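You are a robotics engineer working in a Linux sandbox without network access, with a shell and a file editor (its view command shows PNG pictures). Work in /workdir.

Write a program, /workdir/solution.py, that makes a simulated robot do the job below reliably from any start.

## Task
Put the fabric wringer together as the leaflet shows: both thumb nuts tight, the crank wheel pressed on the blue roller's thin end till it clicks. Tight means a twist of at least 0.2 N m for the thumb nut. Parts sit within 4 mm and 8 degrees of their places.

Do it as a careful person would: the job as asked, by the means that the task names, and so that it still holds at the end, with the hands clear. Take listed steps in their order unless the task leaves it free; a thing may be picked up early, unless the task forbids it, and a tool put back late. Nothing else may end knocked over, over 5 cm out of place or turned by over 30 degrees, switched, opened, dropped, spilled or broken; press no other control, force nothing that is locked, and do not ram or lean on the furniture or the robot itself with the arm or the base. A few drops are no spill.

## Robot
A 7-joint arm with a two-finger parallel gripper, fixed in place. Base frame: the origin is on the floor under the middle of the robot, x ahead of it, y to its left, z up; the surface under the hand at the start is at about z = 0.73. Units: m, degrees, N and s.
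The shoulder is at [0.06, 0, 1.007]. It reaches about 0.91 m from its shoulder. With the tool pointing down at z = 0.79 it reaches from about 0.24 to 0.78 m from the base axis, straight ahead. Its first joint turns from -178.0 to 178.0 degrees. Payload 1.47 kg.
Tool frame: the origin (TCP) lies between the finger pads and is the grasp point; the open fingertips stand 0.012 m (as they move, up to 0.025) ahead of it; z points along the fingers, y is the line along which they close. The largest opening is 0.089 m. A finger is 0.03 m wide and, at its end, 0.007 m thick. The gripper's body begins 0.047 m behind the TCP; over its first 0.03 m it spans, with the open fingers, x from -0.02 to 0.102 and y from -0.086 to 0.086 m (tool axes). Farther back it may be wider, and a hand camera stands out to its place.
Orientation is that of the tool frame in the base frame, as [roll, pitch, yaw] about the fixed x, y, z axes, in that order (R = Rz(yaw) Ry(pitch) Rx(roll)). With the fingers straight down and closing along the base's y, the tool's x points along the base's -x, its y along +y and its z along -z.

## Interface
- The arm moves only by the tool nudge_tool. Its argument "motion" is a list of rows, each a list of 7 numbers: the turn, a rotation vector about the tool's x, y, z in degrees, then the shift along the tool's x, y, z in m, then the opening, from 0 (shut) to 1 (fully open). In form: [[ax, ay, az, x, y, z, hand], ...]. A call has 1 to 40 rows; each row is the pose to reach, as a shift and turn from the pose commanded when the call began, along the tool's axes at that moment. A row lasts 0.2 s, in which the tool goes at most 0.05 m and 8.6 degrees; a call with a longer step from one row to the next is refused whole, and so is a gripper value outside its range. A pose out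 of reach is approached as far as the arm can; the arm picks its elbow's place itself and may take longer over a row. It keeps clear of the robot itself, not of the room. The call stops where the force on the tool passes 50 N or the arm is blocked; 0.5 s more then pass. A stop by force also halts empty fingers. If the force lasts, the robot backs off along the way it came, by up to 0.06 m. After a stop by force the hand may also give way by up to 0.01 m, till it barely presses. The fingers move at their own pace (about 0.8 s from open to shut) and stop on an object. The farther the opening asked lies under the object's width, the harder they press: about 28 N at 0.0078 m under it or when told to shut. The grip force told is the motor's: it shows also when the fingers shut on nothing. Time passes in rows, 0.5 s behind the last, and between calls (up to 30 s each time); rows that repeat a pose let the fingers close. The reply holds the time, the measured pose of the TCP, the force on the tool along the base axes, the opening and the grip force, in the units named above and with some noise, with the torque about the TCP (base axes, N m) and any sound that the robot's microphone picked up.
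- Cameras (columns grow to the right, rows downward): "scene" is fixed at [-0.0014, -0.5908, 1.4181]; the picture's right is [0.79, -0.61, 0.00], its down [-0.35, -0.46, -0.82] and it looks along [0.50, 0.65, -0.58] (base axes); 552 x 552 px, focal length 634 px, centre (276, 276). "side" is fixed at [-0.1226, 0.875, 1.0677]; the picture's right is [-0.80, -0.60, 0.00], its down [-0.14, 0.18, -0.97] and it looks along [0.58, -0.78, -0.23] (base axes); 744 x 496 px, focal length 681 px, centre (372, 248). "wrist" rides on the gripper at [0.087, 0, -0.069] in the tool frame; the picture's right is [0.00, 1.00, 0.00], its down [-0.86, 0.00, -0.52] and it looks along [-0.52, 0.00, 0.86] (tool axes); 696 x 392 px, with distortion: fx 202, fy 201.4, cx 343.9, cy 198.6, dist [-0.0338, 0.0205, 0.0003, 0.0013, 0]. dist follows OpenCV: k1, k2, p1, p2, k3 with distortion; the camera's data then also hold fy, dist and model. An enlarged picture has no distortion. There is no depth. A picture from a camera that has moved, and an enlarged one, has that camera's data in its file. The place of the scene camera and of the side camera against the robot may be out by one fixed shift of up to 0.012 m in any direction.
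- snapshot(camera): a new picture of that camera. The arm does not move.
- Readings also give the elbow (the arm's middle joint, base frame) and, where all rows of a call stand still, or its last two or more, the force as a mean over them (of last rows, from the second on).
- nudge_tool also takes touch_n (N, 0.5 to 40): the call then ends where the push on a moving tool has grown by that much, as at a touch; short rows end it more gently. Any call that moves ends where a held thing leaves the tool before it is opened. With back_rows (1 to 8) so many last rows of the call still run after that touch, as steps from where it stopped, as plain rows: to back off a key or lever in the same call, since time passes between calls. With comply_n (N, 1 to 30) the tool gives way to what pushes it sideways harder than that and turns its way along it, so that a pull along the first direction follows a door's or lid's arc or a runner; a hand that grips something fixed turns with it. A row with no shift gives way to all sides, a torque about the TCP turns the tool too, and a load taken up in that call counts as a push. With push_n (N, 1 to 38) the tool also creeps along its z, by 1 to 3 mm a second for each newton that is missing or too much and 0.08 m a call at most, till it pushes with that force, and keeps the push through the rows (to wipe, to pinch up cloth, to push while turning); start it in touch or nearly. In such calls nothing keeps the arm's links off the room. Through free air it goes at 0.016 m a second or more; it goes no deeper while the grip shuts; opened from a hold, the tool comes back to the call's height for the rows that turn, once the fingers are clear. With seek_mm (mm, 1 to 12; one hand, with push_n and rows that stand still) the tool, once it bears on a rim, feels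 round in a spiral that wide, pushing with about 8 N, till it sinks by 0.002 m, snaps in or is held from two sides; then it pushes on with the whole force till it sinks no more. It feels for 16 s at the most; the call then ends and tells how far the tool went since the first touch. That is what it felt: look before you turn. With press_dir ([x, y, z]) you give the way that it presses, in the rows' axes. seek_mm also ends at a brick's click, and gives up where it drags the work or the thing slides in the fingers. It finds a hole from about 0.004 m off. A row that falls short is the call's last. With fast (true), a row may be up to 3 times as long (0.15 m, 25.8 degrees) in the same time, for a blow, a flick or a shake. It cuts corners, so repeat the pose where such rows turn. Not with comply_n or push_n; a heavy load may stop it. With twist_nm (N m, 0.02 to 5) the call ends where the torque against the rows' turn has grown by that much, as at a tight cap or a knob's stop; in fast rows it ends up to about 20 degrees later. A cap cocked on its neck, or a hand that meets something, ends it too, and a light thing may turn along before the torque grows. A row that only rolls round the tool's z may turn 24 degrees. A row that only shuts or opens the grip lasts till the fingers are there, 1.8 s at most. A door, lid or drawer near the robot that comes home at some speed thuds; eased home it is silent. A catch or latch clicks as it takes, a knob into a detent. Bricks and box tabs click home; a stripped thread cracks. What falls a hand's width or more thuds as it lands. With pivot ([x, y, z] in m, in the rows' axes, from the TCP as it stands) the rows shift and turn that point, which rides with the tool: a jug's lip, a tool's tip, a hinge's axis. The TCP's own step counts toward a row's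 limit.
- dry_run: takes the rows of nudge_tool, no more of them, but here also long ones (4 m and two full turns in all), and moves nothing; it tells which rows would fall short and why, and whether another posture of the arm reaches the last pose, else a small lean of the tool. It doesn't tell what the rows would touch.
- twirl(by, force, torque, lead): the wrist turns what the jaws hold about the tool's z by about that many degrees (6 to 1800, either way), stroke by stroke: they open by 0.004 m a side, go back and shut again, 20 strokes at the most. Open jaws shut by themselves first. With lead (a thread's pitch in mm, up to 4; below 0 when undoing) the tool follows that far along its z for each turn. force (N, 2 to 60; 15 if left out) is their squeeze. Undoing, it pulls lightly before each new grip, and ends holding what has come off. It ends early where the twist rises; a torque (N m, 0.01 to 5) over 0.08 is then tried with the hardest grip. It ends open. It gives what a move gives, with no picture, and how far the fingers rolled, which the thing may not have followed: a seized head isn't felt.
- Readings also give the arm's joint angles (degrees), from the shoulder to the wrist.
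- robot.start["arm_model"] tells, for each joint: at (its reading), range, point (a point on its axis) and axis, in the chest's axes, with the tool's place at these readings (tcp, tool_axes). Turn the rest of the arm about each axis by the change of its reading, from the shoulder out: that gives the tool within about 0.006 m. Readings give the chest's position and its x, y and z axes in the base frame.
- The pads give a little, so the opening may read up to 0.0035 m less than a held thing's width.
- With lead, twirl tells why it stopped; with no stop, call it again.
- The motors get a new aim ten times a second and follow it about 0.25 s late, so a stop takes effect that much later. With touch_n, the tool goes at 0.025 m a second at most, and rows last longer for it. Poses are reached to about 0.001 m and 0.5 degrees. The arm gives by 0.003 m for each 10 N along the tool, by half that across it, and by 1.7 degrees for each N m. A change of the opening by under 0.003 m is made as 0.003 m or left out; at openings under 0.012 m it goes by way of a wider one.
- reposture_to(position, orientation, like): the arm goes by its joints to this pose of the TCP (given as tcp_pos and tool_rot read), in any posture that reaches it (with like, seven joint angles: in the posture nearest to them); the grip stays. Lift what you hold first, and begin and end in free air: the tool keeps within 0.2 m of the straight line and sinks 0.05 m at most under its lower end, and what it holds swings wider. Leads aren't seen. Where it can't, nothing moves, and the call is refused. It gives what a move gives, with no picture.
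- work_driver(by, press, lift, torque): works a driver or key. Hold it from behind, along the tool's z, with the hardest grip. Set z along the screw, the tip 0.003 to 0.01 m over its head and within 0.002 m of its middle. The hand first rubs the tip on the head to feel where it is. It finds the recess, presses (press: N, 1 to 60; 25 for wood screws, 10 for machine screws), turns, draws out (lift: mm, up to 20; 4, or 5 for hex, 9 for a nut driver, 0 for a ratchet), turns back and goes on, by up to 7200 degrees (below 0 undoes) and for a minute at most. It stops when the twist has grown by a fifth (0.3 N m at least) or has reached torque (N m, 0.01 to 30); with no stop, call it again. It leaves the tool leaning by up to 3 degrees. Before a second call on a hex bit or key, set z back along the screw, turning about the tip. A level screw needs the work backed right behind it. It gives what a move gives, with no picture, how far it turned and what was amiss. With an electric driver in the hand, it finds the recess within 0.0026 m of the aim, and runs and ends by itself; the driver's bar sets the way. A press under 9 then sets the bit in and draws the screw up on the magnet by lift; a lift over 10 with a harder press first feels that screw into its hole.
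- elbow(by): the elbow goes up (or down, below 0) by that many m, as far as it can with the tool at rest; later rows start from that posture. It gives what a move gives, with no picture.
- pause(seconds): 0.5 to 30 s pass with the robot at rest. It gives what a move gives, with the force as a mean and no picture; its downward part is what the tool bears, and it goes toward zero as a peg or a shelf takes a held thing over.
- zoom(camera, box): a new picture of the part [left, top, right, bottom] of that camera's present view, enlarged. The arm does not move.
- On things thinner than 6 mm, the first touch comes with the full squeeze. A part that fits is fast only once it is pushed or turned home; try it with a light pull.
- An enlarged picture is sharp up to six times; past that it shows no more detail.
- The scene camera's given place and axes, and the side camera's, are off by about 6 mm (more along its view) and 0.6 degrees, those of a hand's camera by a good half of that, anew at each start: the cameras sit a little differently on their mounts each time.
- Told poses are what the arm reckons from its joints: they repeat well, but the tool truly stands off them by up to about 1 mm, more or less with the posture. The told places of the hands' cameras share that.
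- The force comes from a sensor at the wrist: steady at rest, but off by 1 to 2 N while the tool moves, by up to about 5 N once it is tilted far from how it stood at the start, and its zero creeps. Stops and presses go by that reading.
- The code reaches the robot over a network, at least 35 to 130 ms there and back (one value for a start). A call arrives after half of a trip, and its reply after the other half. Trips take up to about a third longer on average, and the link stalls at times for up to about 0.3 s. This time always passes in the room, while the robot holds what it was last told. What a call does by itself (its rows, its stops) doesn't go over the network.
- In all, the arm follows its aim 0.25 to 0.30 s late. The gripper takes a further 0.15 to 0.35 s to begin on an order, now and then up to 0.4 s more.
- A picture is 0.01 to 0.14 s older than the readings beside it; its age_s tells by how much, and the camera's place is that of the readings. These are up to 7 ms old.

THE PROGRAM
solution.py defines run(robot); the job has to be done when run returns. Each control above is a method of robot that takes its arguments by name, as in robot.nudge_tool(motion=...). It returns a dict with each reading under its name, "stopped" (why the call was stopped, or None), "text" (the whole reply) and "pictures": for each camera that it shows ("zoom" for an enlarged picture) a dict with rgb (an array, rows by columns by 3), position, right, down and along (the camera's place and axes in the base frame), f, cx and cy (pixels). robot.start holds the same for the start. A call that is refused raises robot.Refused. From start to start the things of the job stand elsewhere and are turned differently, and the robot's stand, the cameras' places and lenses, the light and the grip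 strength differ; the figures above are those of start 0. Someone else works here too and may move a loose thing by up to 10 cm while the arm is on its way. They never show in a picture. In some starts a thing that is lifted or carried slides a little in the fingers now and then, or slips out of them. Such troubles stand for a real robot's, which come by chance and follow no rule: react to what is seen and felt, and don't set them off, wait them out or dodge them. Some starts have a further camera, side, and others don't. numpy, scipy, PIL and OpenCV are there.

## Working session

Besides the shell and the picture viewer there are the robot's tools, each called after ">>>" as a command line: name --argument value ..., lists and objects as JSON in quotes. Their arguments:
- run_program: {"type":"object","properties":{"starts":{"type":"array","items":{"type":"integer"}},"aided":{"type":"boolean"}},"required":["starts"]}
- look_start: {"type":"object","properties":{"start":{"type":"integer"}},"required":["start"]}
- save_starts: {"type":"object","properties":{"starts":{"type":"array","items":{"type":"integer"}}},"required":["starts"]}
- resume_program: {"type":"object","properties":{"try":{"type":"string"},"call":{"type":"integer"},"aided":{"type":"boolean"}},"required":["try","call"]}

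Start 0 reads:
time_s: 0.0
tcp_pos: [0.3728, -0.1199, 1.0732]
tool_rot: [-180.0, 0.0, -180.0]
ft_force: [0.0, 0.0, 0.0]
wrist_torque: [0.0, 0.0, 0.0]
grip_width: 0.0888
gripper_force: 0.1
joint angles: [-85.7, -44.6, 43.2, 123.9, 28.7, 91.7, 128.9]
elbow: [0.0831, 0.1809, 1.243]
chest position: [0.0001, -0.0, 1.007]
chest axes: [[1.0, 0.0, 0.0], [0.0, 1.0, 0.0], [0.0, 0.0, 1.0]]
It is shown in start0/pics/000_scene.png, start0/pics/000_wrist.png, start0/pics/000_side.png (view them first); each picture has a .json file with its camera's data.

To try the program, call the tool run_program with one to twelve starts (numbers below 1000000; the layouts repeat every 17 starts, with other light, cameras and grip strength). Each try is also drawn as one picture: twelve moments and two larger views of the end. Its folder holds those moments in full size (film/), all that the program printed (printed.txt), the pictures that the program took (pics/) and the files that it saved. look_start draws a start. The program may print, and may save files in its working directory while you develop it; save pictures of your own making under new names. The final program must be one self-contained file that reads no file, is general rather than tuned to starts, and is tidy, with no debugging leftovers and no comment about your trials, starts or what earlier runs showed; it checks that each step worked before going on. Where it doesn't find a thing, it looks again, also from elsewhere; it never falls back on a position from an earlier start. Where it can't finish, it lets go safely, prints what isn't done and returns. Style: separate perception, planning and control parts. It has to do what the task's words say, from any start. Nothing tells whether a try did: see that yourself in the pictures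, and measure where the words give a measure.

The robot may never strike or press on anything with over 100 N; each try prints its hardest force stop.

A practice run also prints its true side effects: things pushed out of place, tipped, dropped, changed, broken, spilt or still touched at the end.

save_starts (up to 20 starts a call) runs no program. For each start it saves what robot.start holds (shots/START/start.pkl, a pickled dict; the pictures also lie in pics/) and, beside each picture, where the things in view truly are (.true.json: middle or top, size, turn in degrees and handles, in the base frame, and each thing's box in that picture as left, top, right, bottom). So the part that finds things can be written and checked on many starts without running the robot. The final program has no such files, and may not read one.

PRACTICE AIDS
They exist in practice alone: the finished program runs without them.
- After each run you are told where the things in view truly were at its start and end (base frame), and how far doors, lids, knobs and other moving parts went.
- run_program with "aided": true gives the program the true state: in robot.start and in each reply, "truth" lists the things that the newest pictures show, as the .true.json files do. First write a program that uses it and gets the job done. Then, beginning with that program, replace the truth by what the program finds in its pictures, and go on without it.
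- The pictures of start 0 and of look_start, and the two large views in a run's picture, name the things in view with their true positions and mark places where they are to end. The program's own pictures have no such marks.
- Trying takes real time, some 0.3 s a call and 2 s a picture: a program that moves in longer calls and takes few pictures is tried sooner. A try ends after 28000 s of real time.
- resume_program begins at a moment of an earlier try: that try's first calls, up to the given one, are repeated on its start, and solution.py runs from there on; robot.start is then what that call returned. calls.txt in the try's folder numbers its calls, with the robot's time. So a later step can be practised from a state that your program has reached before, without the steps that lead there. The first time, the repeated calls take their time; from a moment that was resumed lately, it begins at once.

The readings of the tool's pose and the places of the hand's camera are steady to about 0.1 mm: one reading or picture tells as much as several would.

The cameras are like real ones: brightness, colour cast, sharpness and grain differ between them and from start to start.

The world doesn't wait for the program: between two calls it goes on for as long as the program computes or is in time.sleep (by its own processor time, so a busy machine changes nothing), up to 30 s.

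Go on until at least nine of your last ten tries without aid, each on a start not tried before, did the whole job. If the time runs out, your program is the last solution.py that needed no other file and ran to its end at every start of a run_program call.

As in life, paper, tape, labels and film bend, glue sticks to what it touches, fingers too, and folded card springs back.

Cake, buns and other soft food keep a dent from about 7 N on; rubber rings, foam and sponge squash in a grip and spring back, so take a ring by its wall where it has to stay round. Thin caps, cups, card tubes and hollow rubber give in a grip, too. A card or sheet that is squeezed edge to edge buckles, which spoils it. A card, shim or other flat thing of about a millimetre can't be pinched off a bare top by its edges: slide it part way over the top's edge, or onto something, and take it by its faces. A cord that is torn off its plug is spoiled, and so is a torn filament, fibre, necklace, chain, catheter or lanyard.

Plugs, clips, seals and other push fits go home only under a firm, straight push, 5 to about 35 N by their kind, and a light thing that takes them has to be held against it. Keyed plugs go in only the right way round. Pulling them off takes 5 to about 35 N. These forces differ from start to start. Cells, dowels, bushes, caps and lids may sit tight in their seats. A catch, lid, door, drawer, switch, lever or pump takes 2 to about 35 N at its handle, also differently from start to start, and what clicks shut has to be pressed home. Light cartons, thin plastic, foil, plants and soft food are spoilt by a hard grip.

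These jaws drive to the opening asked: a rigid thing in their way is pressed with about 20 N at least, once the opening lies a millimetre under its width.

```bash
cd /workdir; ls -laR . | head -50; for f in start0/pics/*.json; do echo $f; cat $f; echo; done; nproc; free -g; python3 -c "import cv2,scipy,numpy,sys;print(cv2.__version__,scipy.__version__,numpy.__version__,sys.version)"
```

```text
.:
total 16
drwxr-xr-x  4 agent agent 4096 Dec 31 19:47 .
drwxr-xr-x 22 root  root  4096 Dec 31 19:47 ..
drwxr-xr-x  2 agent agent 4096 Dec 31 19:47 pics
drwxr-xr-x  3 agent agent 4096 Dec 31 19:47 start0

./pics:
total 8
drwxr-xr-x 2 agent agent 4096 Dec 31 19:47 .
drwxr-xr-x 4 agent agent 4096 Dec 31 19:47 ..

./start0:
total 12
drwxr-xr-x 3 agent agent 4096 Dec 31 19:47 .
drwxr-xr-x 4 agent agent 4096 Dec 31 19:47 ..
drwxr-xr-x 2 agent agent 4096 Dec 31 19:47 pics

./start0/pics:
total 1400
drwxr-xr-x 2 agent agent   4096 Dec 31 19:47 .
drwxr-xr-x 3 agent agent   4096 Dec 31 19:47 ..
-rw-r--r-- 1 agent agent    199 Jan  1  1970 000_scene.json
-rw-r--r-- 1 agent agent 495758 Jan  1  1970 000_scene.png
-rw-r--r-- 1 agent agent    198 Jan  1  1970 000_side.json
-rw-r--r-- 1 agent agent 514857 Jan  1  1970 000_side.png
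-rw-r--r-- 1 agent agent    274 Jan  1  1970 000_wrist.json
-rw-r--r-- 1 agent agent 396082 Jan  1  1970 000_wrist.png
start0/pics/000_scene.json
{"position": [-0.0014, -0.5908, 1.4181], "right": [0.794, -0.6079, 0.0], "down": [-0.3516, -0.4593, -0.8157], "along": [0.4959, 0.6477, -0.5784], "f": 634.4, "cx": 276.0, "cy": 276.0, "age_s": 0.127}
start0/pics/000_side.json
{"position": [-0.1226, 0.875, 1.0677], "right": [-0.8003, -0.5996, 0.0], "down": [-0.135, 0.1801, -0.9743], "along": [0.5843, -0.7797, -0.2251], "f": 681.4, "cx": 372.0, "cy": 248.0, "age_s": 0.126}
start0/pics/000_wrist.json
{"position": [0.2865, -0.1201, 1.1428], "right": [-0.0006, 1.0, 0.0004], "down": [0.8564, 0.0002, 0.5165], "along": [0.5165, 0.0007, -0.8564], "f": 202.0, "cx": 343.9, "cy": 198.6, "fy": 201.4, "dist": [-0.0338, 0.0205, 0.0003, 0.0013, 0], "model": "radial", "age_s": 0.106}
2
               total        used        free      shared  buff/cache   available
Mem:               3           0           3           0           0           3
Swap:              0           0           0
4.12.0 1.16.1 2.3.5 3.13.15 (main, Aug  5 2026, 12:25:43) [GCC 15.3.0]
```

View /workdir/start0/pics/000_scene.png

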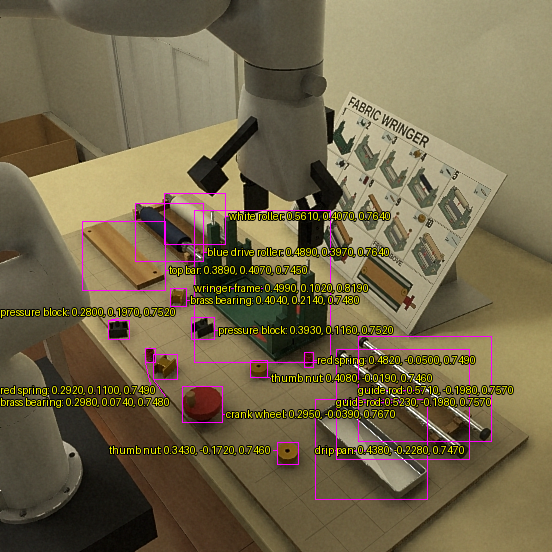

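View /workdir/start0/pics/000_wrist.png

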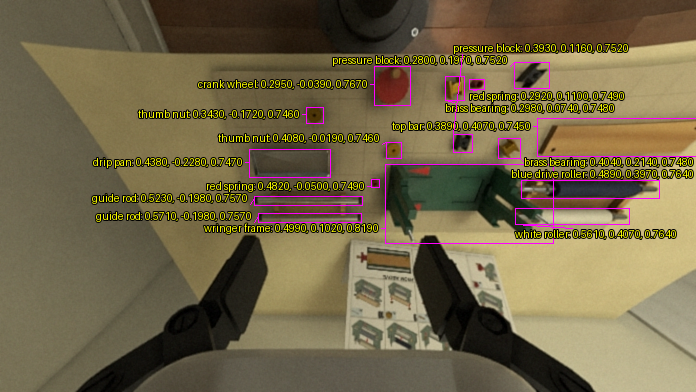

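View /workdir/start0/pics/000_side.png

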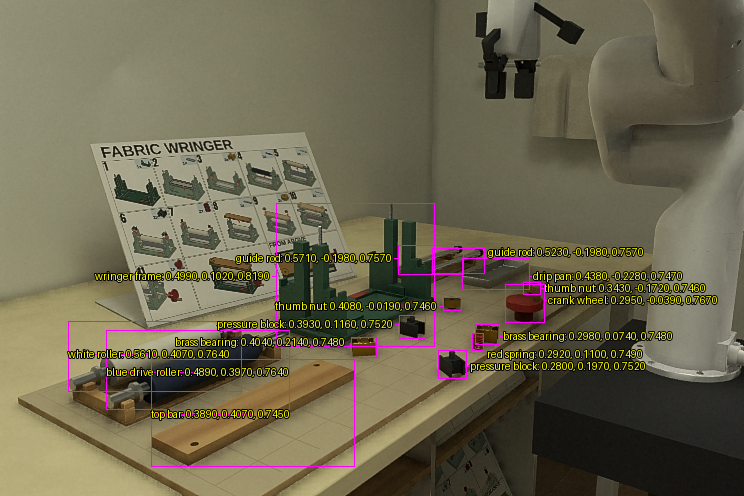

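>>> save_starts --starts '[0,1,2,3,4,5,6,7,8,9,10,11,12,13,14,15,16]'

```text
shots/0: start.pkl, pics/000_scene.true.json, pics/000_wrist.true.json, pics/000_side.true.json
shots/1: start.pkl, pics/000_scene.true.json, pics/000_wrist.true.json, pics/000_side.true.json
shots/2: start.pkl, pics/000_scene.true.json, pics/000_wrist.true.json, pics/000_side.true.json
shots/3: start.pkl, pics/000_scene.true.json, pics/000_wrist.true.json, pics/000_side.true.json
shots/4: start.pkl, pics/000_scene.true.json, pics/000_wrist.true.json, pics/000_side.true.json
shots/5: start.pkl, pics/000_scene.true.json, pics/000_wrist.true.json, pics/000_side.true.json
shots/6: start.pkl, pics/000_scene.true.json, pics/000_wrist.true.json, pics/000_side.true.json
shots/7: start.pkl, pics/000_scene.true.json, pics/000_wrist.true.json, pics/000_side.true.json
shots/8: start.pkl, pics/000_scene.true.json, pics/000_wrist.true.json, pics/000_side.true.json
shots/9: start.pkl, pics/000_scene.true.json, pics/000_wrist.true.json, pics/000_side.true.json
shots/10: start.pkl, pics/000_scene.true.json, pics/000_wrist.true.json, pics/000_side.true.json
shots/11: start.pkl, pics/000_scene.true.json, pics/000_wrist.true.json, pics/000_side.true.json
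shots/12: start.pkl, pics/000_scene.true.json, pics/000_wrist.true.json, pics/000_side.true.json
shots/13: start.pkl, pics/000_scene.true.json, pics/000_wrist.true.json, pics/000_side.true.json
shots/14: start.pkl, pics/000_scene.true.json, pics/000_wrist.true.json, pics/000_side.true.json
shots/15: start.pkl, pics/000_scene.true.json, pics/000_wrist.true.json, pics/000_side.true.json
shots/16: start.pkl, pics/000_scene.true.json, pics/000_wrist.true.json, pics/000_side.true.json
```

```bash
cd /workdir; cat > solution.py <<'E'
import numpy as np
def run(robot):
    s=robot.start
    for k,v in s.items():
        if k!='pictures': print(k,v)
    for box in ([80,120,370,330],[95,150,200,260],[180,140,290,250],[250,130,350,240],[110,210,220,320],[200,200,330,310],[260,190,450,350]):
        r=robot.zoom(camera='side',box=box)
    print(r['text'])
    for box in ([320,80,510,340],[190,200,340,370],[80,180,240,300],[310,330,500,510],[100,280,230,400],[170,340,320,470]):
        r=robot.zoom(camera='scene',box=box)
E
```

```text
(no output)
```

>>> run_program --starts '[0]' --aided true

```text
start 0: the program ran to its end; ended at 1 s after 13 calls; force stops 0; side effects: none; picture: runs/002_start0/film.png
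truly, at the start (base frame, m): wringer frame middle [0.499, 0.102, 0.819], turned -90.0 degrees; drip pan middle [0.438, -0.228, 0.747], turned -90.0 degrees; blue drive roller middle [0.489, 0.397, 0.764], turned 180.0 degrees; white roller middle [0.561, 0.407, 0.764], turned 180.0 degrees; top bar middle [0.389, 0.407, 0.745], turned -90.0 degrees; brass bearing middle [0.404, 0.214, 0.748], turned -45.0 degrees; pressure block middle [0.28, 0.197, 0.752], turned 60.0 degrees; red spring middle [0.292, 0.11, 0.749], turned -168.0 degrees; guide rod middle [0.523, -0.198, 0.757], turned 0.0 degrees; brass bearing middle [0.298, 0.074, 0.748], turned -68.0 degrees; pressure block middle [0.393, 0.116, 0.752], turned -91.0 degrees; red spring middle [0.482, -0.05, 0.749], turned -165.0 degrees; guide rod middle [0.571, -0.198, 0.757], turned 0.0 degrees; thumb nut middle [0.408, -0.019, 0.746], turned -84.0 degrees; thumb nut middle [0.343, -0.172, 0.746], turned -90.0 degrees; crank wheel middle [0.295, -0.039, 0.767], turned -177.0 degrees
truly, at the end (base frame, m): wringer frame middle [0.499, 0.102, 0.819], turned -90.0 degrees; drip pan middle [0.438, -0.228, 0.747], turned -90.0 degrees; blue drive roller middle [0.489, 0.397, 0.764], turned 180.0 degrees; white roller middle [0.561, 0.407, 0.764], turned 180.0 degrees; top bar middle [0.389, 0.407, 0.745], turned -90.0 degrees; brass bearing middle [0.404, 0.214, 0.748], turned -45.0 degrees; pressure block middle [0.28, 0.197, 0.752], turned 60.0 degrees; red spring middle [0.292, 0.11, 0.749], turned -168.0 degrees; guide rod middle [0.523, -0.198, 0.757], turned 0.0 degrees; brass bearing middle [0.298, 0.074, 0.748], turned -68.0 degrees; pressure block middle [0.393, 0.116, 0.752], turned -91.0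 degrees; red spring middle [0.482, -0.05, 0.749], turned -165.0 degrees; guide rod middle [0.571, -0.198, 0.757], turned 0.0 degrees; thumb nut middle [0.408, -0.019, 0.746], turned -84.0 degrees; thumb nut middle [0.343, -0.172, 0.746], turned -90.0 degrees; crank wheel middle [0.295, -0.039, 0.767], turned -177.0 degrees
e': 'top bar', 'centre': [0.389, 0.407, 0.745], 'size': [0.242, 0.056, 0.012], 'yaw': -90.0, 'tilt': 0, 'foot_top_z': [0.739, 0.751]}, {'name': 'brass bearing', 'centre': [0.404, 0.214, 0.748], 'size': [0.021, 0.03, 0.018], 'yaw': -45.0, 'tilt': 0, 'foot_top_z': [0.739, 0.757]}, {'name': 'pressure block', 'centre': [0.28, 0.197, 0.752], 'size': [0.021, 0.03, 0.027], 'yaw': 60.0, 'tilt': 0, 'foot_top_z': [0.739, 0.766]}, {'name': 'red spring', 'centre': [0.292, 0.11, 0.749], 'size': [0.014, 0.014, 0.02], 'yaw': -168.0, 'tilt': 0, 'foot_top_z': [0.739, 0.759]}, {'name': 'guide rod', 'centre': [0.523, -0.198, 0.757], 'size': [0.018, 0.018, 0.242], 'yaw': 0.0, 'tilt': 90, 'foot_top_z': [0.747, 0.767]}, {'name': 'brass bearing', 'centre': [0.298, 0.074, 0.748], 'size': [0.021, 0.03, 0.018], 'yaw': -68.0, 'tilt': 0, 'foot_top_z': [0.739, 0.757]}, {'name': 'pressure block', 'centre': [0.393, 0.116, 0.752], 'size': [0.021, 0.03, 0.027], 'yaw': -91.0, 'tilt': 0, 'foot_top_z': [0.739, 0.766]}, {'name': 'red spring', 'centre': [0.482, -0.05, 0.749], 'size': [0.014, 0.014, 0.02], 'yaw': -165.0, 'tilt': 0, 'foot_top_z': [0.739, 0.759]}, {'name': 'guide rod', 'centre': [0.571, -0.198, 0.757], 'size': [0.018, 0.018, 0.242], 'yaw': 0.0, 'tilt': 90, 'foot_top_z': [0.747, 0.767]}, {'name': 'thumb nut', 'centre': [0.408, -0.019, 0.746], 'size': [0.028, 0.028, 0.015], 'yaw': -84.0, 'tilt': 0, 'foot_top_z': [0.739, 0.754]}, {'name': 'thumb nut', 'centre': [0.343, -0.172,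 0.746], 'size': [0.028, 0.028, 0.015], 'yaw': -90.0, 'tilt': 0, 'foot_top_z': [0.739, 0.754]}, {'name': 'crank wheel', 'centre': [0.295, -0.039, 0.767], 'size': [0.056, 0.056, 0.056], 'yaw': -177.0, 'tilt': 0, 'foot_top_z': [0.739, 0.795]}]
arm_model {'at': [-85.73, -44.57, 43.17, 123.85, 28.7, 91.67, 128.9], 'range': [[-175.0, 175.0], [-116.0, 118.0], [-175.0, 175.0], [-3.0, 181.0], [-175.0, 175.0], [-95.0, 178.0], [-175.0, 175.0]], 'point': [[0.06, 0.0, 0.0], [0.06, 0.0, 0.0], [0.0447, 0.2051, 0.2087], [0.0825, 0.1805, 0.2356], [0.3253, -0.061, 0.3132], [0.3253, -0.061, 0.3132], [0.373, -0.1201, 0.2161]], 'axis': [[0.0, 0.0, 1.0], [0.9972, 0.0745, 0.0], [-0.0523, 0.6999, 0.7124], [0.691, 0.5404, -0.4802], [0.6279, -0.7778, 0.0282], [0.7781, 0.6282, -0.0002], [-0.0006, 0.0005, -1.0]], 'slides': [False, False, False, False, False, False, False], 'tcp': [0.3729, -0.12, 0.0664], 'tool_axes': [[-1.0, -0.0003, 0.0006], [-0.0003, 1.0, 0.0005], [-0.0006, 0.0005, -1.0]]}
3.10 times; it has an f, cx and cy of its own
```

```bash
cd /workdir; ls -R runs/002_start0 | head -80; head -c 1500 runs/002_start0/printed.txt; cat shots/0/pics/000_scene.true.json; cat runs/002_start0/calls.txt
```

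```text
runs/002_start0:
calls.txt
film
film.png
pics
printed.txt
solution.py

runs/002_start0/film:
00_0s.png
01_0s.png
02_0s.png
03_0s.png
04_0s.png
05_0s.png
06_1s.png
07_1s.png
08_1s.png
09_1s.png
10_1s.png
11_1s.png

runs/002_start0/pics:
000_scene.json
000_scene.png
000_side.json
000_side.png
000_wrist.json
000_wrist.png
001_zoom.json
001_zoom.png
002_zoom.json
002_zoom.png
003_zoom.json
003_zoom.png
004_zoom.json
004_zoom.png
005_zoom.json
005_zoom.png
006_zoom.json
006_zoom.png
007_zoom.json
007_zoom.png
008_zoom.json
008_zoom.png
009_zoom.json
009_zoom.png
010_zoom.json
010_zoom.png
011_zoom.json
011_zoom.png
012_zoom.json
012_zoom.png
013_zoom.json
013_zoom.png
stopped None
text time_s: 0.0
tcp_pos: [0.3728, -0.1199, 1.0732]
tool_rot: [-180.0, 0.0, -180.0]
ft_force: [0.0, 0.0, 0.0]
wrist_torque: [0.0, 0.0, 0.0]
grip_width: 0.0888
gripper_force: 0.1
joint angles: [-85.7, -44.6, 43.2, 123.9, 28.7, 91.7, 128.9]
elbow: [0.0831, 0.1809, 1.243]
chest position: [0.0001, -0.0, 1.007]
chest axes: [[1.0, 0.0, 0.0], [0.0, 1.0, 0.0], [0.0, 0.0, 1.0]]
time_s 0.0
tcp_pos [0.3728, -0.1199, 1.0732]
tool_rot [-180.0, 0.0, -180.0]
ft_force [0.0, 0.0, 0.0]
wrist_torque [0.0, 0.0, 0.0]
grip_width 0.0888
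gripper_force 0.1
joint angles [-85.7, -44.6, 43.2, 123.9, 28.7, 91.7, 128.9]
elbow [0.0831, 0.1809, 1.243]
chest position [0.0001, -0.0, 1.007]
chest axes [[1.0, 0.0, 0.0], [0.0, 1.0, 0.0], [0.0, 0.0, 1.0]]
truth [{'name': 'wringer frame', 'centre': [0.499, 0.102, 0.819], 'size': [0.242, 0.116, 0.16], 'yaw': -90.0, 'tilt': 0, 'foot_top_z': [0.739, 0.899]}, {'name': 'drip pan', 'centre': [0.438, -0.228, 0.747], 'size': [0.16, 0.056, 0.016], 'yaw': -90.0, 'tilt': 0, 'foot_top_z': [0.739, 0.755]}, {'name': 'blue drive roller', 'centre': [0.489, 0.397, 0.764], 'size': [0.036, 0.036, 0.258], 'yaw': 180.0, 'tilt': 90, 'foot_top_z': [0.743, 0.784]}, {'name': 'white roller', 'centre': [0.561, 0.407, 0.764], 'size': [0.036, 0.036, 0.238], 'yaw': 180.0, 'tilt': 90, 'foot_top_z': [0.743, 0.784]}, {'name': 'top bar', 'centre': [0.389, 0.407, 0.745], 'size': [0.242, 0.056, 0.012], 'yaw': -90.0, 'tilt': 0, 'foot_top_z': [0.739, 0.751]}, {'name': 'brass bearing', 'ce{"time_s": 0.0, "things": [{"name": "wringer frame", "centre": [0.499, 0.102, 0.819], "size": [0.242, 0.116, 0.16], "yaw": -90.0, "tilt": 0, "foot_top_z": [0.739, 0.899], "box": [194, 210, 330, 362]}, {"name": "drip pan", "centre": [0.438, -0.228, 0.747], "size": [0.16, 0.056, 0.016], "yaw": -90.0, "tilt": 0, "foot_top_z": [0.739, 0.755], "box": [315, 399, 427, 499]}, {"name": "blue drive roller", "centre": [0.489, 0.397, 0.764], "size": [0.036, 0.036, 0.258], "yaw": 180.0, "tilt": 90, "foot_top_z": [0.743, 0.784], "box": [135, 203, 203, 261]}, {"name": "white roller", "centre": [0.561, 0.407, 0.764], "size": [0.036, 0.036, 0.238], "yaw": 180.0, "tilt": 90, "foot_top_z": [0.743, 0.784], "box": [164, 193, 225, 244]}, {"name": "top bar", "centre": [0.389, 0.407, 0.745], "size": [0.242, 0.056, 0.012], "yaw": -90.0, "tilt": 0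, "foot_top_z": [0.739, 0.751], "box": [82, 221, 165, 290]}, {"name": "brass bearing", "centre": [0.404, 0.214, 0.748], "size": [0.021, 0.03, 0.018], "yaw": -45.0, "tilt": 0, "foot_top_z": [0.739, 0.757], "box": [170, 288, 186, 306]}, {"name": "pressure block", "centre": [0.28, 0.197, 0.752], "size": [0.021, 0.03, 0.027], "yaw": 60.0, "tilt": 0, "foot_top_z": [0.739, 0.766], "box": [108, 320, 129, 339]}, {"name": "red spring", "centre": [0.292, 0.11, 0.749], "size": [0.014, 0.014, 0.02], "yaw": -168.0, "tilt": 0, "foot_top_z": [0.739, 0.759], "box": [145, 348, 155, 362]}, {"name": "guide rod", "centre": [0.523, -0.198, 0.757], "size": [0.018, 0.018, 0.242], "yaw": 0.0, "tilt": 90, "foot_top_z": [0.747, 0.767], "box": [336, 349, 469, 459]}, {"name": "brass bearing", "centre": [0.298, 0.074, 0.748], "size": [0.021, 0.03, 0.018], "yaw": -68.0, "tilt": 0, "foot_top_z": [0.739, 0.757], "box": [153, 354, 177, 379]}, {"name": "pressure block", "centre": [0.393, 0.116, 0.752], "size": [0.021, 0.03, 0.027], "yaw": -91.0, "tilt": 0, "foot_top_z": [0.739, 0.766], "box": [191, 317, 214, 339]}, {"name": "red spring", "centre": [0.482, -0.05, 0.749], "size": [0.014, 0.014, 0.02], "yaw": -165.0, "tilt": 0, "foot_top_z": [0.739, 0.759], "box": [304, 352, 313, 367]}, {"name": "guide rod", "centre": [0.571, -0.198, 0.757], "size": [0.018, 0.018, 0.242], "yaw": 0.0, "tilt": 90, "foot_top_z": [0.747, 0.767], "box": [358, 336, 491, 441]}, {"name": "thumb nut", "centre": [0.408, -0.019, 0.746], "size": [0.028, 0.028, 0.015], "yaw": -84.0, "tilt": 0, "foot_top_z": [0.739, 0.754], "box": [250, 360, 267, 377]}, {"name": "thumb nut", "centre": [0.343, -0.172, 0.746], "size": [0.028, 0.028, 0.015], "yaw": -90.0, "tilt": 0, "foot_top_z": [0.739, 0.754], "box": [277, 442, 298, 464]}, {"name": "crank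 wheel", "centre": [0.295, -0.039, 0.767], "size": [0.056, 0.056, 0.056], "yaw": -177.0, "tilt": 0, "foot_top_z": [0.739, 0.795], "box": [182, 386, 222, 422]}]}1 0.1 s zoom
2 0.2 s zoom
3 0.3 s zoom
4 0.4 s zoom
5 0.5 s zoom
6 0.6 s zoom
7 0.8 s zoom
8 0.9 s zoom
9 1.0 s zoom
10 1.1 s zoom
11 1.2 s zoom
12 1.3 s zoom
13 1.4 s zoom
```

View /workdir/runs/002_start0/pics/001_zoom.png

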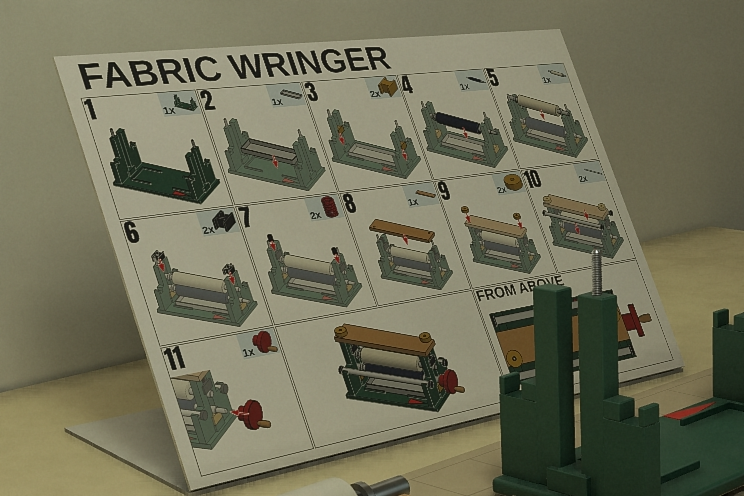

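View /workdir/runs/002_start0/pics/002_zoom.png

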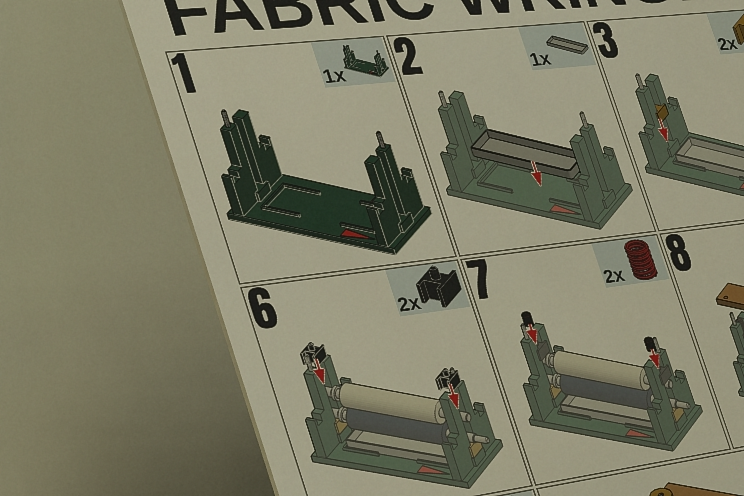

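View /workdir/runs/002_start0/pics/009_zoom.png

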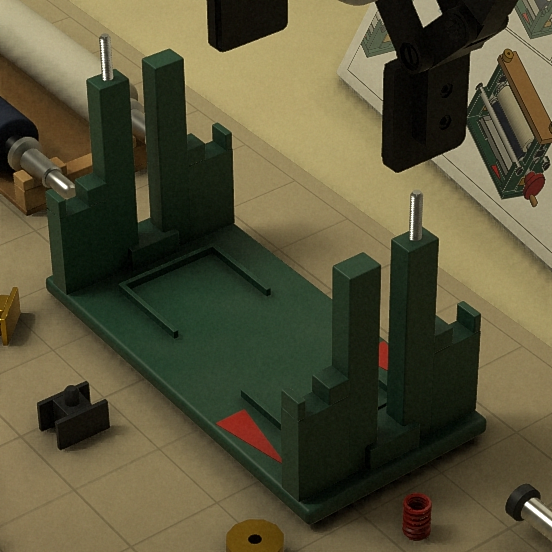

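View /workdir/runs/002_start0/pics/003_zoom.png

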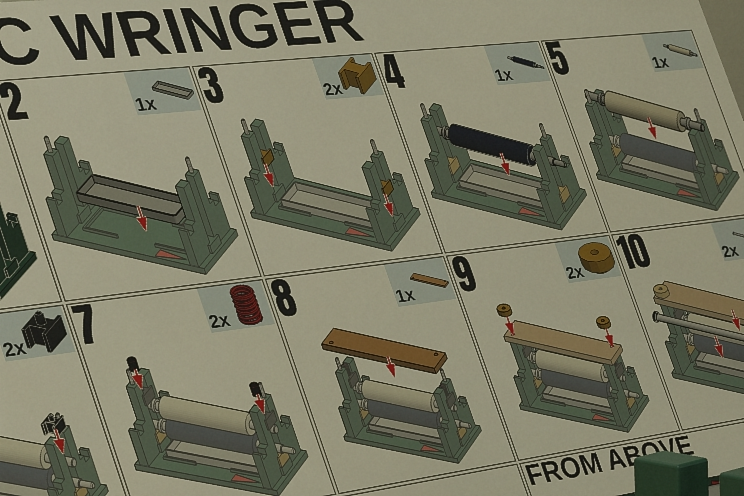

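View /workdir/runs/002_start0/pics/004_zoom.png

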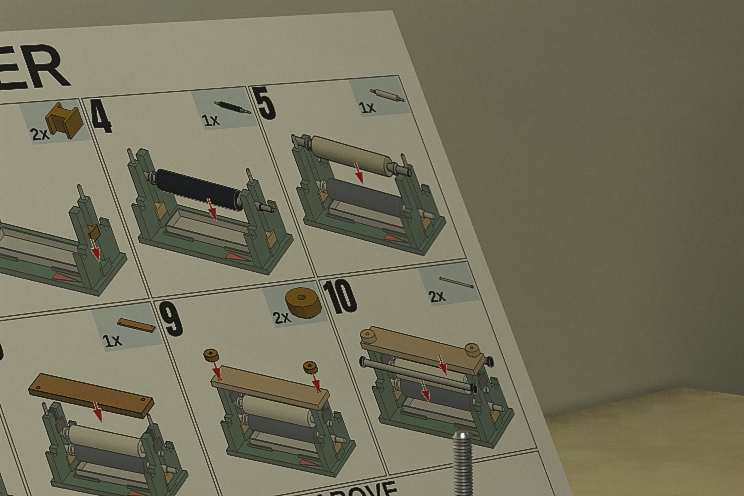

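View /workdir/runs/002_start0/pics/005_zoom.png

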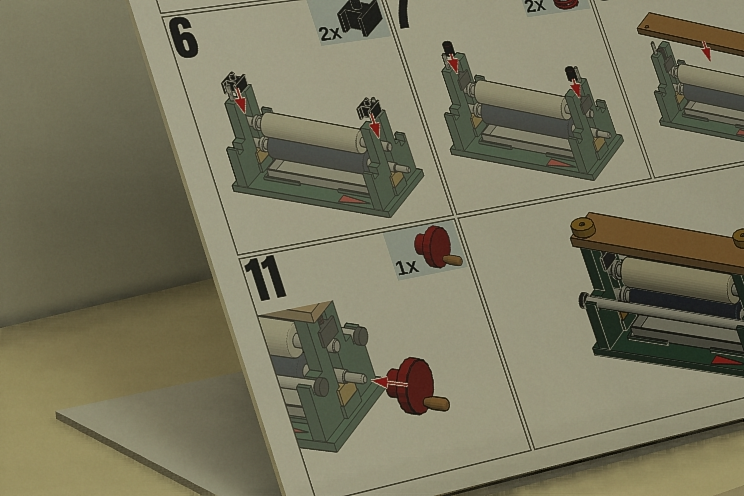

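View /workdir/runs/002_start0/pics/006_zoom.png

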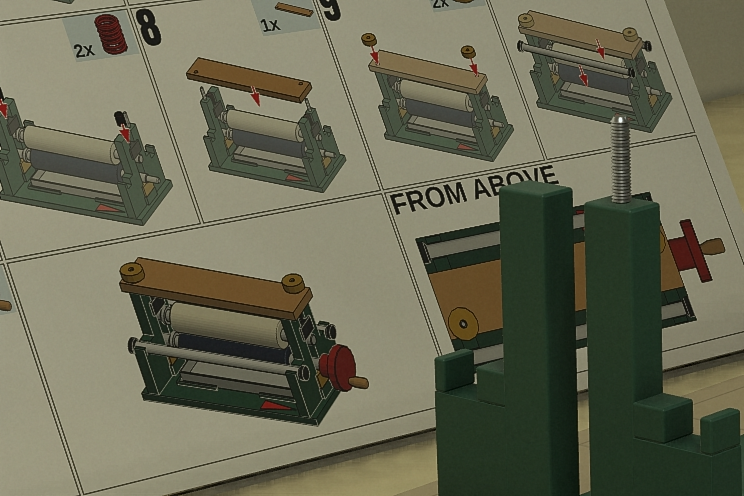

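View /workdir/runs/002_start0/pics/007_zoom.png

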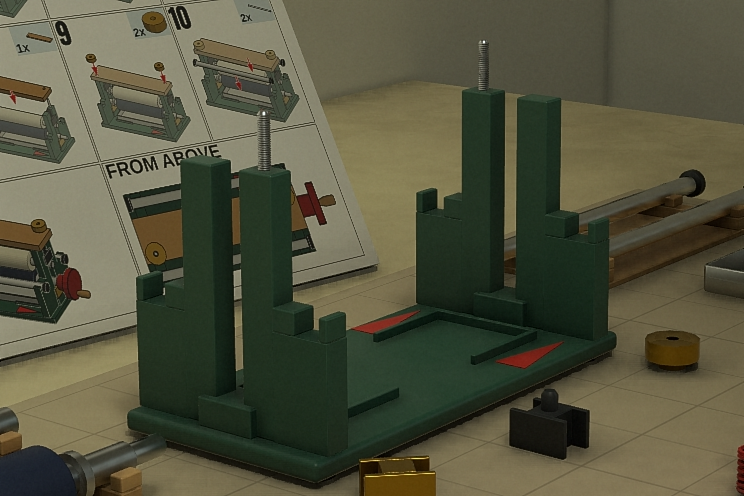

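View /workdir/runs/002_start0/pics/010_zoom.png

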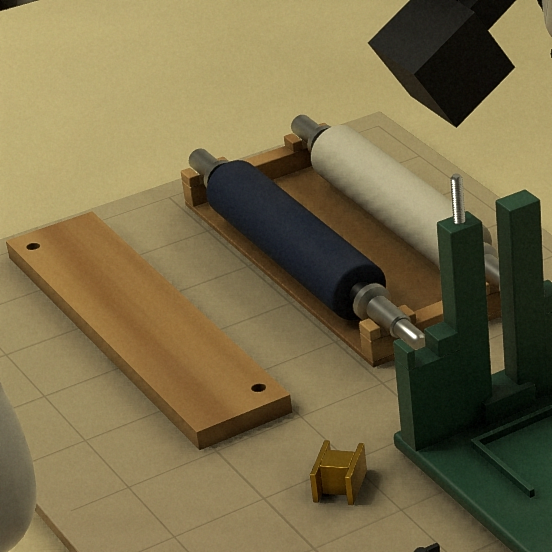

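View /workdir/runs/002_start0/pics/011_zoom.png

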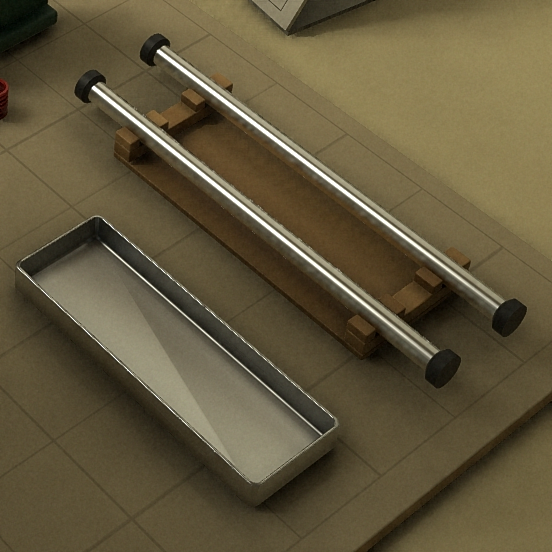

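View /workdir/runs/002_start0/pics/012_zoom.png

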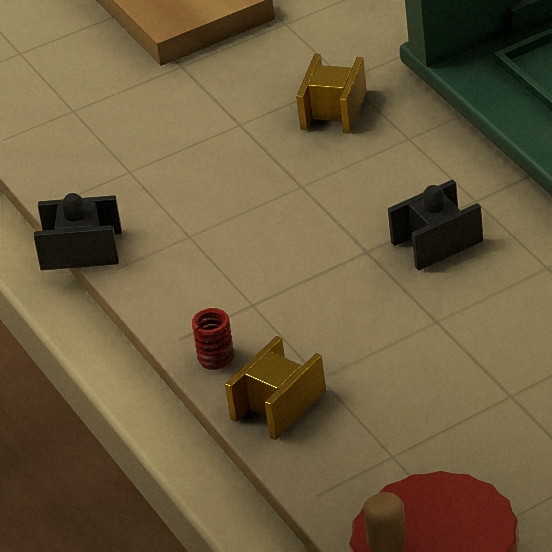

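View /workdir/runs/002_start0/pics/013_zoom.png

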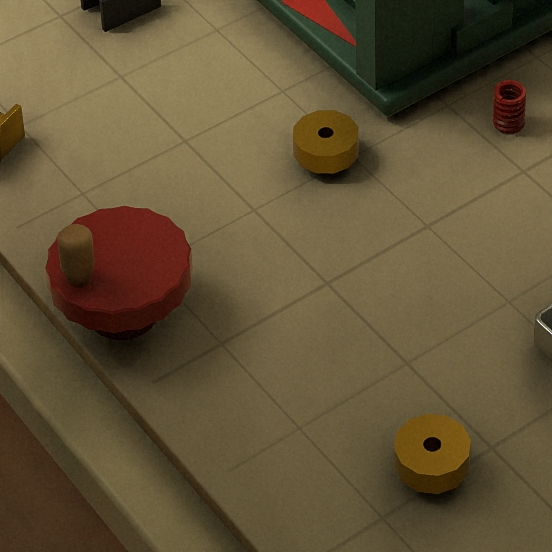

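```bash
cd /workdir; mkdir -p dev; cat > dev/lay.py <<'E'
import json,pickle,numpy as np,cv2,glob
ims=[];iw=[]
for s in range(17):
    d=pickle.load(open(f'shots/{s}/start.pkl','rb'))
    T={}
    for c in d['pictures']:
        for t in json.load(open(f'shots/{s}/pics/000_{c}.true.json'))['things']:
            T[(t['name'],tuple(t['centre']))]=t
    print('START',s,d['tcp_pos'],d['tool_rot'],d['joint angles'],list(d['pictures']),len(T), d['pictures']['scene']['position'], d['pictures']['scene']['rgb'].shape, d['pictures']['wrist']['f'])
    for k,t in sorted(T.items()):
        print('   ',t['name'],t['centre'],t['size'],t['yaw'],t['tilt'],t['foot_top_z'][0]) if s in (1,2,3) or t['name'] in('wringer frame',) else None
    ims.append(cv2.resize(d['pictures']['scene']['rgb'],(400,400),interpolation=cv2.INTER_AREA))
    iw.append(d['pictures']['wrist']['rgb'])
ims+= [ims[0]*0]*3
cv2.imwrite('dev/scenes.png',np.vstack([np.hstack(ims[i*5:i*5+5]) for i in range(4)])[:,:,::-1])
iw+=[iw[0]*0]
cv2.imwrite('dev/wrists.png',np.vstack([np.hstack(iw[i*3:i*3+3]) for i in range(6)])[:,:,::-1])
print(d['pictures']['wrist'].keys(), d.keys())
E
python3 dev/lay.py
```

```text
START 0 [0.3728, -0.1199, 1.0732] [-180.0, 0.0, -180.0] [-85.7, -44.6, 43.2, 123.9, 28.7, 91.7, 128.9] ['scene', 'wrist', 'side'] 16 [-1.4000e-03 -5.9080e-01  1.4181e+00] (552, 552, 3) 202.0
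    wringer frame [0.499, 0.102, 0.819] [0.242, 0.116, 0.16] -90.0 0 0.739
START 1 [0.4285, 0.2592, 1.0603] [180.0, 0.0, 179.9] [34.7, -5.6, 0.4, 107.8, 0.1, 77.9, -144.8] ['scene', 'wrist', 'side'] 16 [-0.3607  0.4452  1.5557] (552, 552, 3) 202.0
    blue drive roller [0.221, 0.667, 0.764] [0.036, 0.036, 0.258] -135.0 90 0.743
    brass bearing [0.264, 0.346, 0.748] [0.021, 0.03, 0.018] 5.0 0 0.739
    brass bearing [0.351, 0.33, 0.748] [0.021, 0.03, 0.018] -163.0 0 0.739
    crank wheel [0.585, 0.091, 0.767] [0.056, 0.056, 0.056] -45.0 0 0.739
    drip pan [0.628, 0.189, 0.747] [0.16, 0.056, 0.016] -45.0 0 0.739
    guide rod [0.667, 0.271, 0.757] [0.018, 0.018, 0.242] 45.0 90 0.747
    guide rod [0.701, 0.305, 0.757] [0.018, 0.018, 0.242] 45.0 90 0.747
    pressure block [0.261, 0.483, 0.752] [0.021, 0.03, 0.027] -38.0 0 0.739
    pressure block [0.45, 0.301, 0.752] [0.021, 0.03, 0.027] -148.0 0 0.739
    red spring [0.342, 0.419, 0.749] [0.014, 0.014, 0.02] 141.0 0 0.739
    red spring [0.391, 0.375, 0.749] [0.014, 0.014, 0.02] 88.0 0 0.739
    thumb nut [0.343, 0.252, 0.746] [0.028, 0.028, 0.015] -48.0 0 0.739
    thumb nut [0.421, 0.247, 0.746] [0.028, 0.028, 0.015] 165.0 0 0.739
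    top bar [0.144, 0.603, 0.745] [0.242, 0.056, 0.012] -45.0 0 0.739
    white roller [0.265, 0.725, 0.764] [0.036, 0.036, 0.238] -135.0 90 0.743
    wringer frame [0.437, 0.465, 0.819] [0.242, 0.116, 0.16] -45.0 0 0.739
START 2 [0.354, -0.3489, 1.0571] [180.0, 0.0, -179.9] [-48.8, -4.5, -1.0, 107.2, -0.1, 77.3, 130.2] ['scene', 'wrist', 'side'] 16 [0.4559 0.5053 1.6752] (552, 552, 3) 202.0
    blue drive roller [0.645, 0.284, 0.764] [0.036, 0.036, 0.258] 179.0 90 0.743
    brass bearing [0.45, 0.059, 0.748] [0.021, 0.03, 0.018] 42.0 0 0.739
    brass bearing [0.56, -0.038, 0.748] [0.021, 0.03, 0.018] -5.0 0 0.739
    crank wheel [0.487, -0.379, 0.767] [0.056, 0.056, 0.056] -91.0 0 0.739
    drip pan [0.587, -0.34, 0.747] [0.16, 0.056, 0.016] -91.0 0 0.739
    guide rod [0.673, -0.311, 0.757] [0.018, 0.018, 0.242] -1.0 90 0.747
    guide rod [0.721, -0.312, 0.757] [0.018, 0.018, 0.242] -1.0 90 0.747
    pressure block [0.451, 0.14, 0.752] [0.021, 0.03, 0.027] -154.0 0 0.739
    pressure block [0.642, -0.103, 0.752] [0.021, 0.03, 0.027] 96.0 0 0.739
    red spring [0.405, -0.127, 0.74] [0.014, 0.014, 0.02] 167.0 0 0.73
    red spring [0.576, -0.177, 0.749] [0.014, 0.014, 0.02] 109.0 0 0.739
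    thumb nut [0.429, 0.002, 0.746] [0.028, 0.028, 0.015] -61.0 0 0.739
    thumb nut [0.54, -0.09, 0.746] [0.028, 0.028, 0.015] 111.0 0 0.739
    top bar [0.545, 0.296, 0.745] [0.242, 0.056, 0.012] -91.0 0 0.739
    white roller [0.717, 0.293, 0.764] [0.036, 0.036, 0.238] 179.0 90 0.743
    wringer frame [0.61, 0.076, 0.819] [0.242, 0.116, 0.16] -179.0 0 0.739
START 3 [0.4545, 0.0875, 1.0049] [-180.0, 0.0, 180.0] [55.4, -18.1, -38.3, 124.9, -11.8, 69.8, -157.3] ['scene', 'wrist', 'side'] 16 [-0.2824  0.4831  1.6205] (552, 552, 3) 202.0
    blue drive roller [0.221, 0.667, 0.764] [0.036, 0.036, 0.258] -135.0 90 0.743
    brass bearing [0.277, 0.338, 0.748] [0.021, 0.03, 0.018] 147.0 0 0.739
    brass bearing [0.322, 0.276, 0.748] [0.021, 0.03, 0.018] 129.0 0 0.739
    crank wheel [0.585, 0.091, 0.767] [0.056, 0.056, 0.056] -45.0 0 0.739
    drip pan [0.628, 0.189, 0.747] [0.16, 0.056, 0.016] -45.0 0 0.739
    guide rod [0.667, 0.271, 0.757] [0.018, 0.018, 0.242] 45.0 90 0.747
    guide rod [0.701, 0.305, 0.757] [0.018, 0.018, 0.242] 45.0 90 0.747
    pressure block [0.32, 0.364, 0.752] [0.021, 0.03, 0.027] -51.0 0 0.739
    pressure block [0.39, 0.204, 0.752] [0.021, 0.03, 0.027] 25.0 0 0.739
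    red spring [0.243, 0.424, 0.749] [0.014, 0.014, 0.02] -4.0 0 0.739
    red spring [0.442, 0.315, 0.749] [0.014, 0.014, 0.02] -128.0 0 0.739
    thumb nut [0.521, 0.162, 0.746] [0.028, 0.028, 0.015] -45.0 0 0.739
    thumb nut [0.535, 0.325, 0.746] [0.028, 0.028, 0.015] -50.0 0 0.739
    top bar [0.144, 0.603, 0.745] [0.242, 0.056, 0.012] -45.0 0 0.739
    white roller [0.265, 0.725, 0.764] [0.036, 0.036, 0.238] -135.0 90 0.743
    wringer frame [0.437, 0.465, 0.819] [0.242, 0.116, 0.16] -45.0 0 0.739
START 4 [0.4536, 0.2816, 1.037] [180.0, 0.0, -180.0] [33.0, 0.9, 2.6, 104.3, 0.0, 74.8, -144.4] ['scene', 'wrist', 'side'] 16 [-0.4708  0.8374  1.7368] (552, 552, 3) 202.0
    wringer frame [0.485, 0.43, 0.819] [0.242, 0.116, 0.16] -46.0 0 0.739
START 5 [0.4281, -0.1751, 1.0186] [179.9, 0.0, 180.0] [-43.6, -14.0, 16.3, 122.4, 4.2, 71.2, 151.0] ['scene', 'wrist', 'side'] 16 [-0.0065  0.4572  1.6305] (552, 552, 3) 202.0
    wringer frame [0.488, -0.03, 0.819] [0.242, 0.116, 0.16] -90.0 0 0.739
START 6 [0.3356, -0.2956, 1.0106] [-179.9, 0.1, -179.9] [-47.1, -14.1, 0.1, 124.5, 0.0, 69.5, 132.9] ['scene', 'wrist', 'side'] 16 [0.0576 0.5178 1.4916] (552, 552, 3) 202.0
    wringer frame [0.543, -0.154, 0.819] [0.242, 0.116, 0.16] -89.0 0 0.739
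START 7 [0.0858, -0.4084, 1.0509] [-180.0, 0.0, 180.0] [-85.8, -13.5, -0.5, 117.4, -0.1, 76.2, 93.8] ['scene', 'wrist', 'side'] 16 [0.5681 0.4929 1.409 ] (552, 552, 3) 202.0
    wringer frame [0.403, -0.302, 0.819] [0.242, 0.116, 0.16] -136.0 0 0.739
START 8 [0.4433, 0.0607, 1.1074] [179.9, 0.0, -180.0] [85.0, -36.9, -52.8, 109.5, -28.6, 94.3, -143.7] ['scene', 'wrist', 'side'] 16 [-0.2022  0.7824  1.5434] (552, 552, 3) 202.0
    wringer frame [0.421, 0.482, 0.819] [0.242, 0.116, 0.16] -41.0 0 0.739
START 9 [0.1951, 0.3632, 1.0016] [-180.0, 0.0, 180.0] [70.5, -17.0, -0.8, 128.6, -0.3, 68.4, -110.2] ['scene', 'wrist', 'side'] 16 [ 0.448  -0.3829  1.5944] (552, 552, 3) 202.0
    wringer frame [0.421, 0.355, 0.819] [0.242, 0.116, 0.16] -44.0 0 0.739
START 10 [0.4103, 0.3418, 1.0361] [180.0, 0.0, 180.0] [42.7, 2.0, 1.7, 103.3, -0.1, 74.8, -135.7] ['scene', 'wrist', 'side'] 16 [-0.6293  0.4739  1.7453] (552, 552, 3) 202.0
    wringer frame [0.477, 0.431, 0.819] [0.242, 0.116, 0.16] -45.0 0 0.739
START 11 [0.3824, 0.0841, 1.1037] [-180.0, 0.0, -180.0] [80.0, -43.5, -41.5, 118.7, -27.3, 95.9, -135.7] ['scene', 'wrist', 'side'] 16 [-0.0137 -0.8985  1.5705] (552, 552, 3) 202.0
    wringer frame [0.638, 0.02, 0.819] [0.242, 0.116, 0.16] -90.0 0 0.739
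START 12 [0.1286, 0.4409, 1.0873] [180.0, 0.0, -180.0] [80.3, -6.2, 0.8, 104.0, 0.1, 82.2, -98.9] ['scene', 'wrist', 'side'] 16 [ 0.3407 -0.2981  1.5867] (552, 552, 3) 202.0
    wringer frame [0.494, 0.342, 0.819] [0.242, 0.116, 0.16] 41.0 0 0.739
START 13 [0.3872, 0.1868, 1.0106] [180.0, 0.0, 179.9] [68.3, -23.6, -33.1, 128.9, -13.3, 71.8, -138.3] ['scene', 'wrist', 'side'] 16 [-0.3084  0.7074  1.4723] (552, 552, 3) 202.0
    wringer frame [0.438, 0.408, 0.819] [0.242, 0.116, 0.16] -46.0 0 0.739
START 14 [0.5003, 0.0201, 1.022] [-179.9, 0.0, -180.0] [89.4, -33.7, -70.2, 114.0, -32.0, 80.5, -151.2] ['scene', 'wrist', 'side'] 16 [-0.2163  0.5762  1.5479] (552, 552, 3) 202.0
    wringer frame [0.474, 0.442, 0.819] [0.242, 0.116, 0.16] -44.0 0 0.739
START 15 [0.3956, 0.1469, 1.0133] [180.0, 0.0, 180.0] [72.6, -29.6, -40.5, 129.8, -19.5, 74.5, -138.5] ['scene', 'wrist', 'side'] 16 [-0.7421  0.2722  1.6492] (552, 552, 3) 202.0
    wringer frame [0.402, 0.501, 0.819] [0.242, 0.116, 0.16] -45.0 0 0.739
START 16 [0.4203, -0.0176, 1.0344] [179.9, -0.1, 179.9] [74.8, -50.6, -53.5, 125.2, -38.2, 90.6, -146.1] ['scene', 'wrist', 'side'] 16 [-0.2069  0.346   1.6413] (552, 552, 3) 202.0
    wringer frame [0.464, 0.313, 0.819] [0.242, 0.116, 0.16] -46.0 0 0.739
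dict_keys(['position', 'right', 'down', 'along', 'f', 'cx', 'cy', 'fy', 'dist', 'model', 'age_s', 'rgb']) dict_keys(['stopped', 'text', 'time_s', 'tcp_pos', 'tool_rot', 'ft_force', 'wrist_torque', 'grip_width', 'gripper_force', 'joint angles', 'elbow', 'chest position', 'chest axes', 'pictures', 'arm_model'])
```

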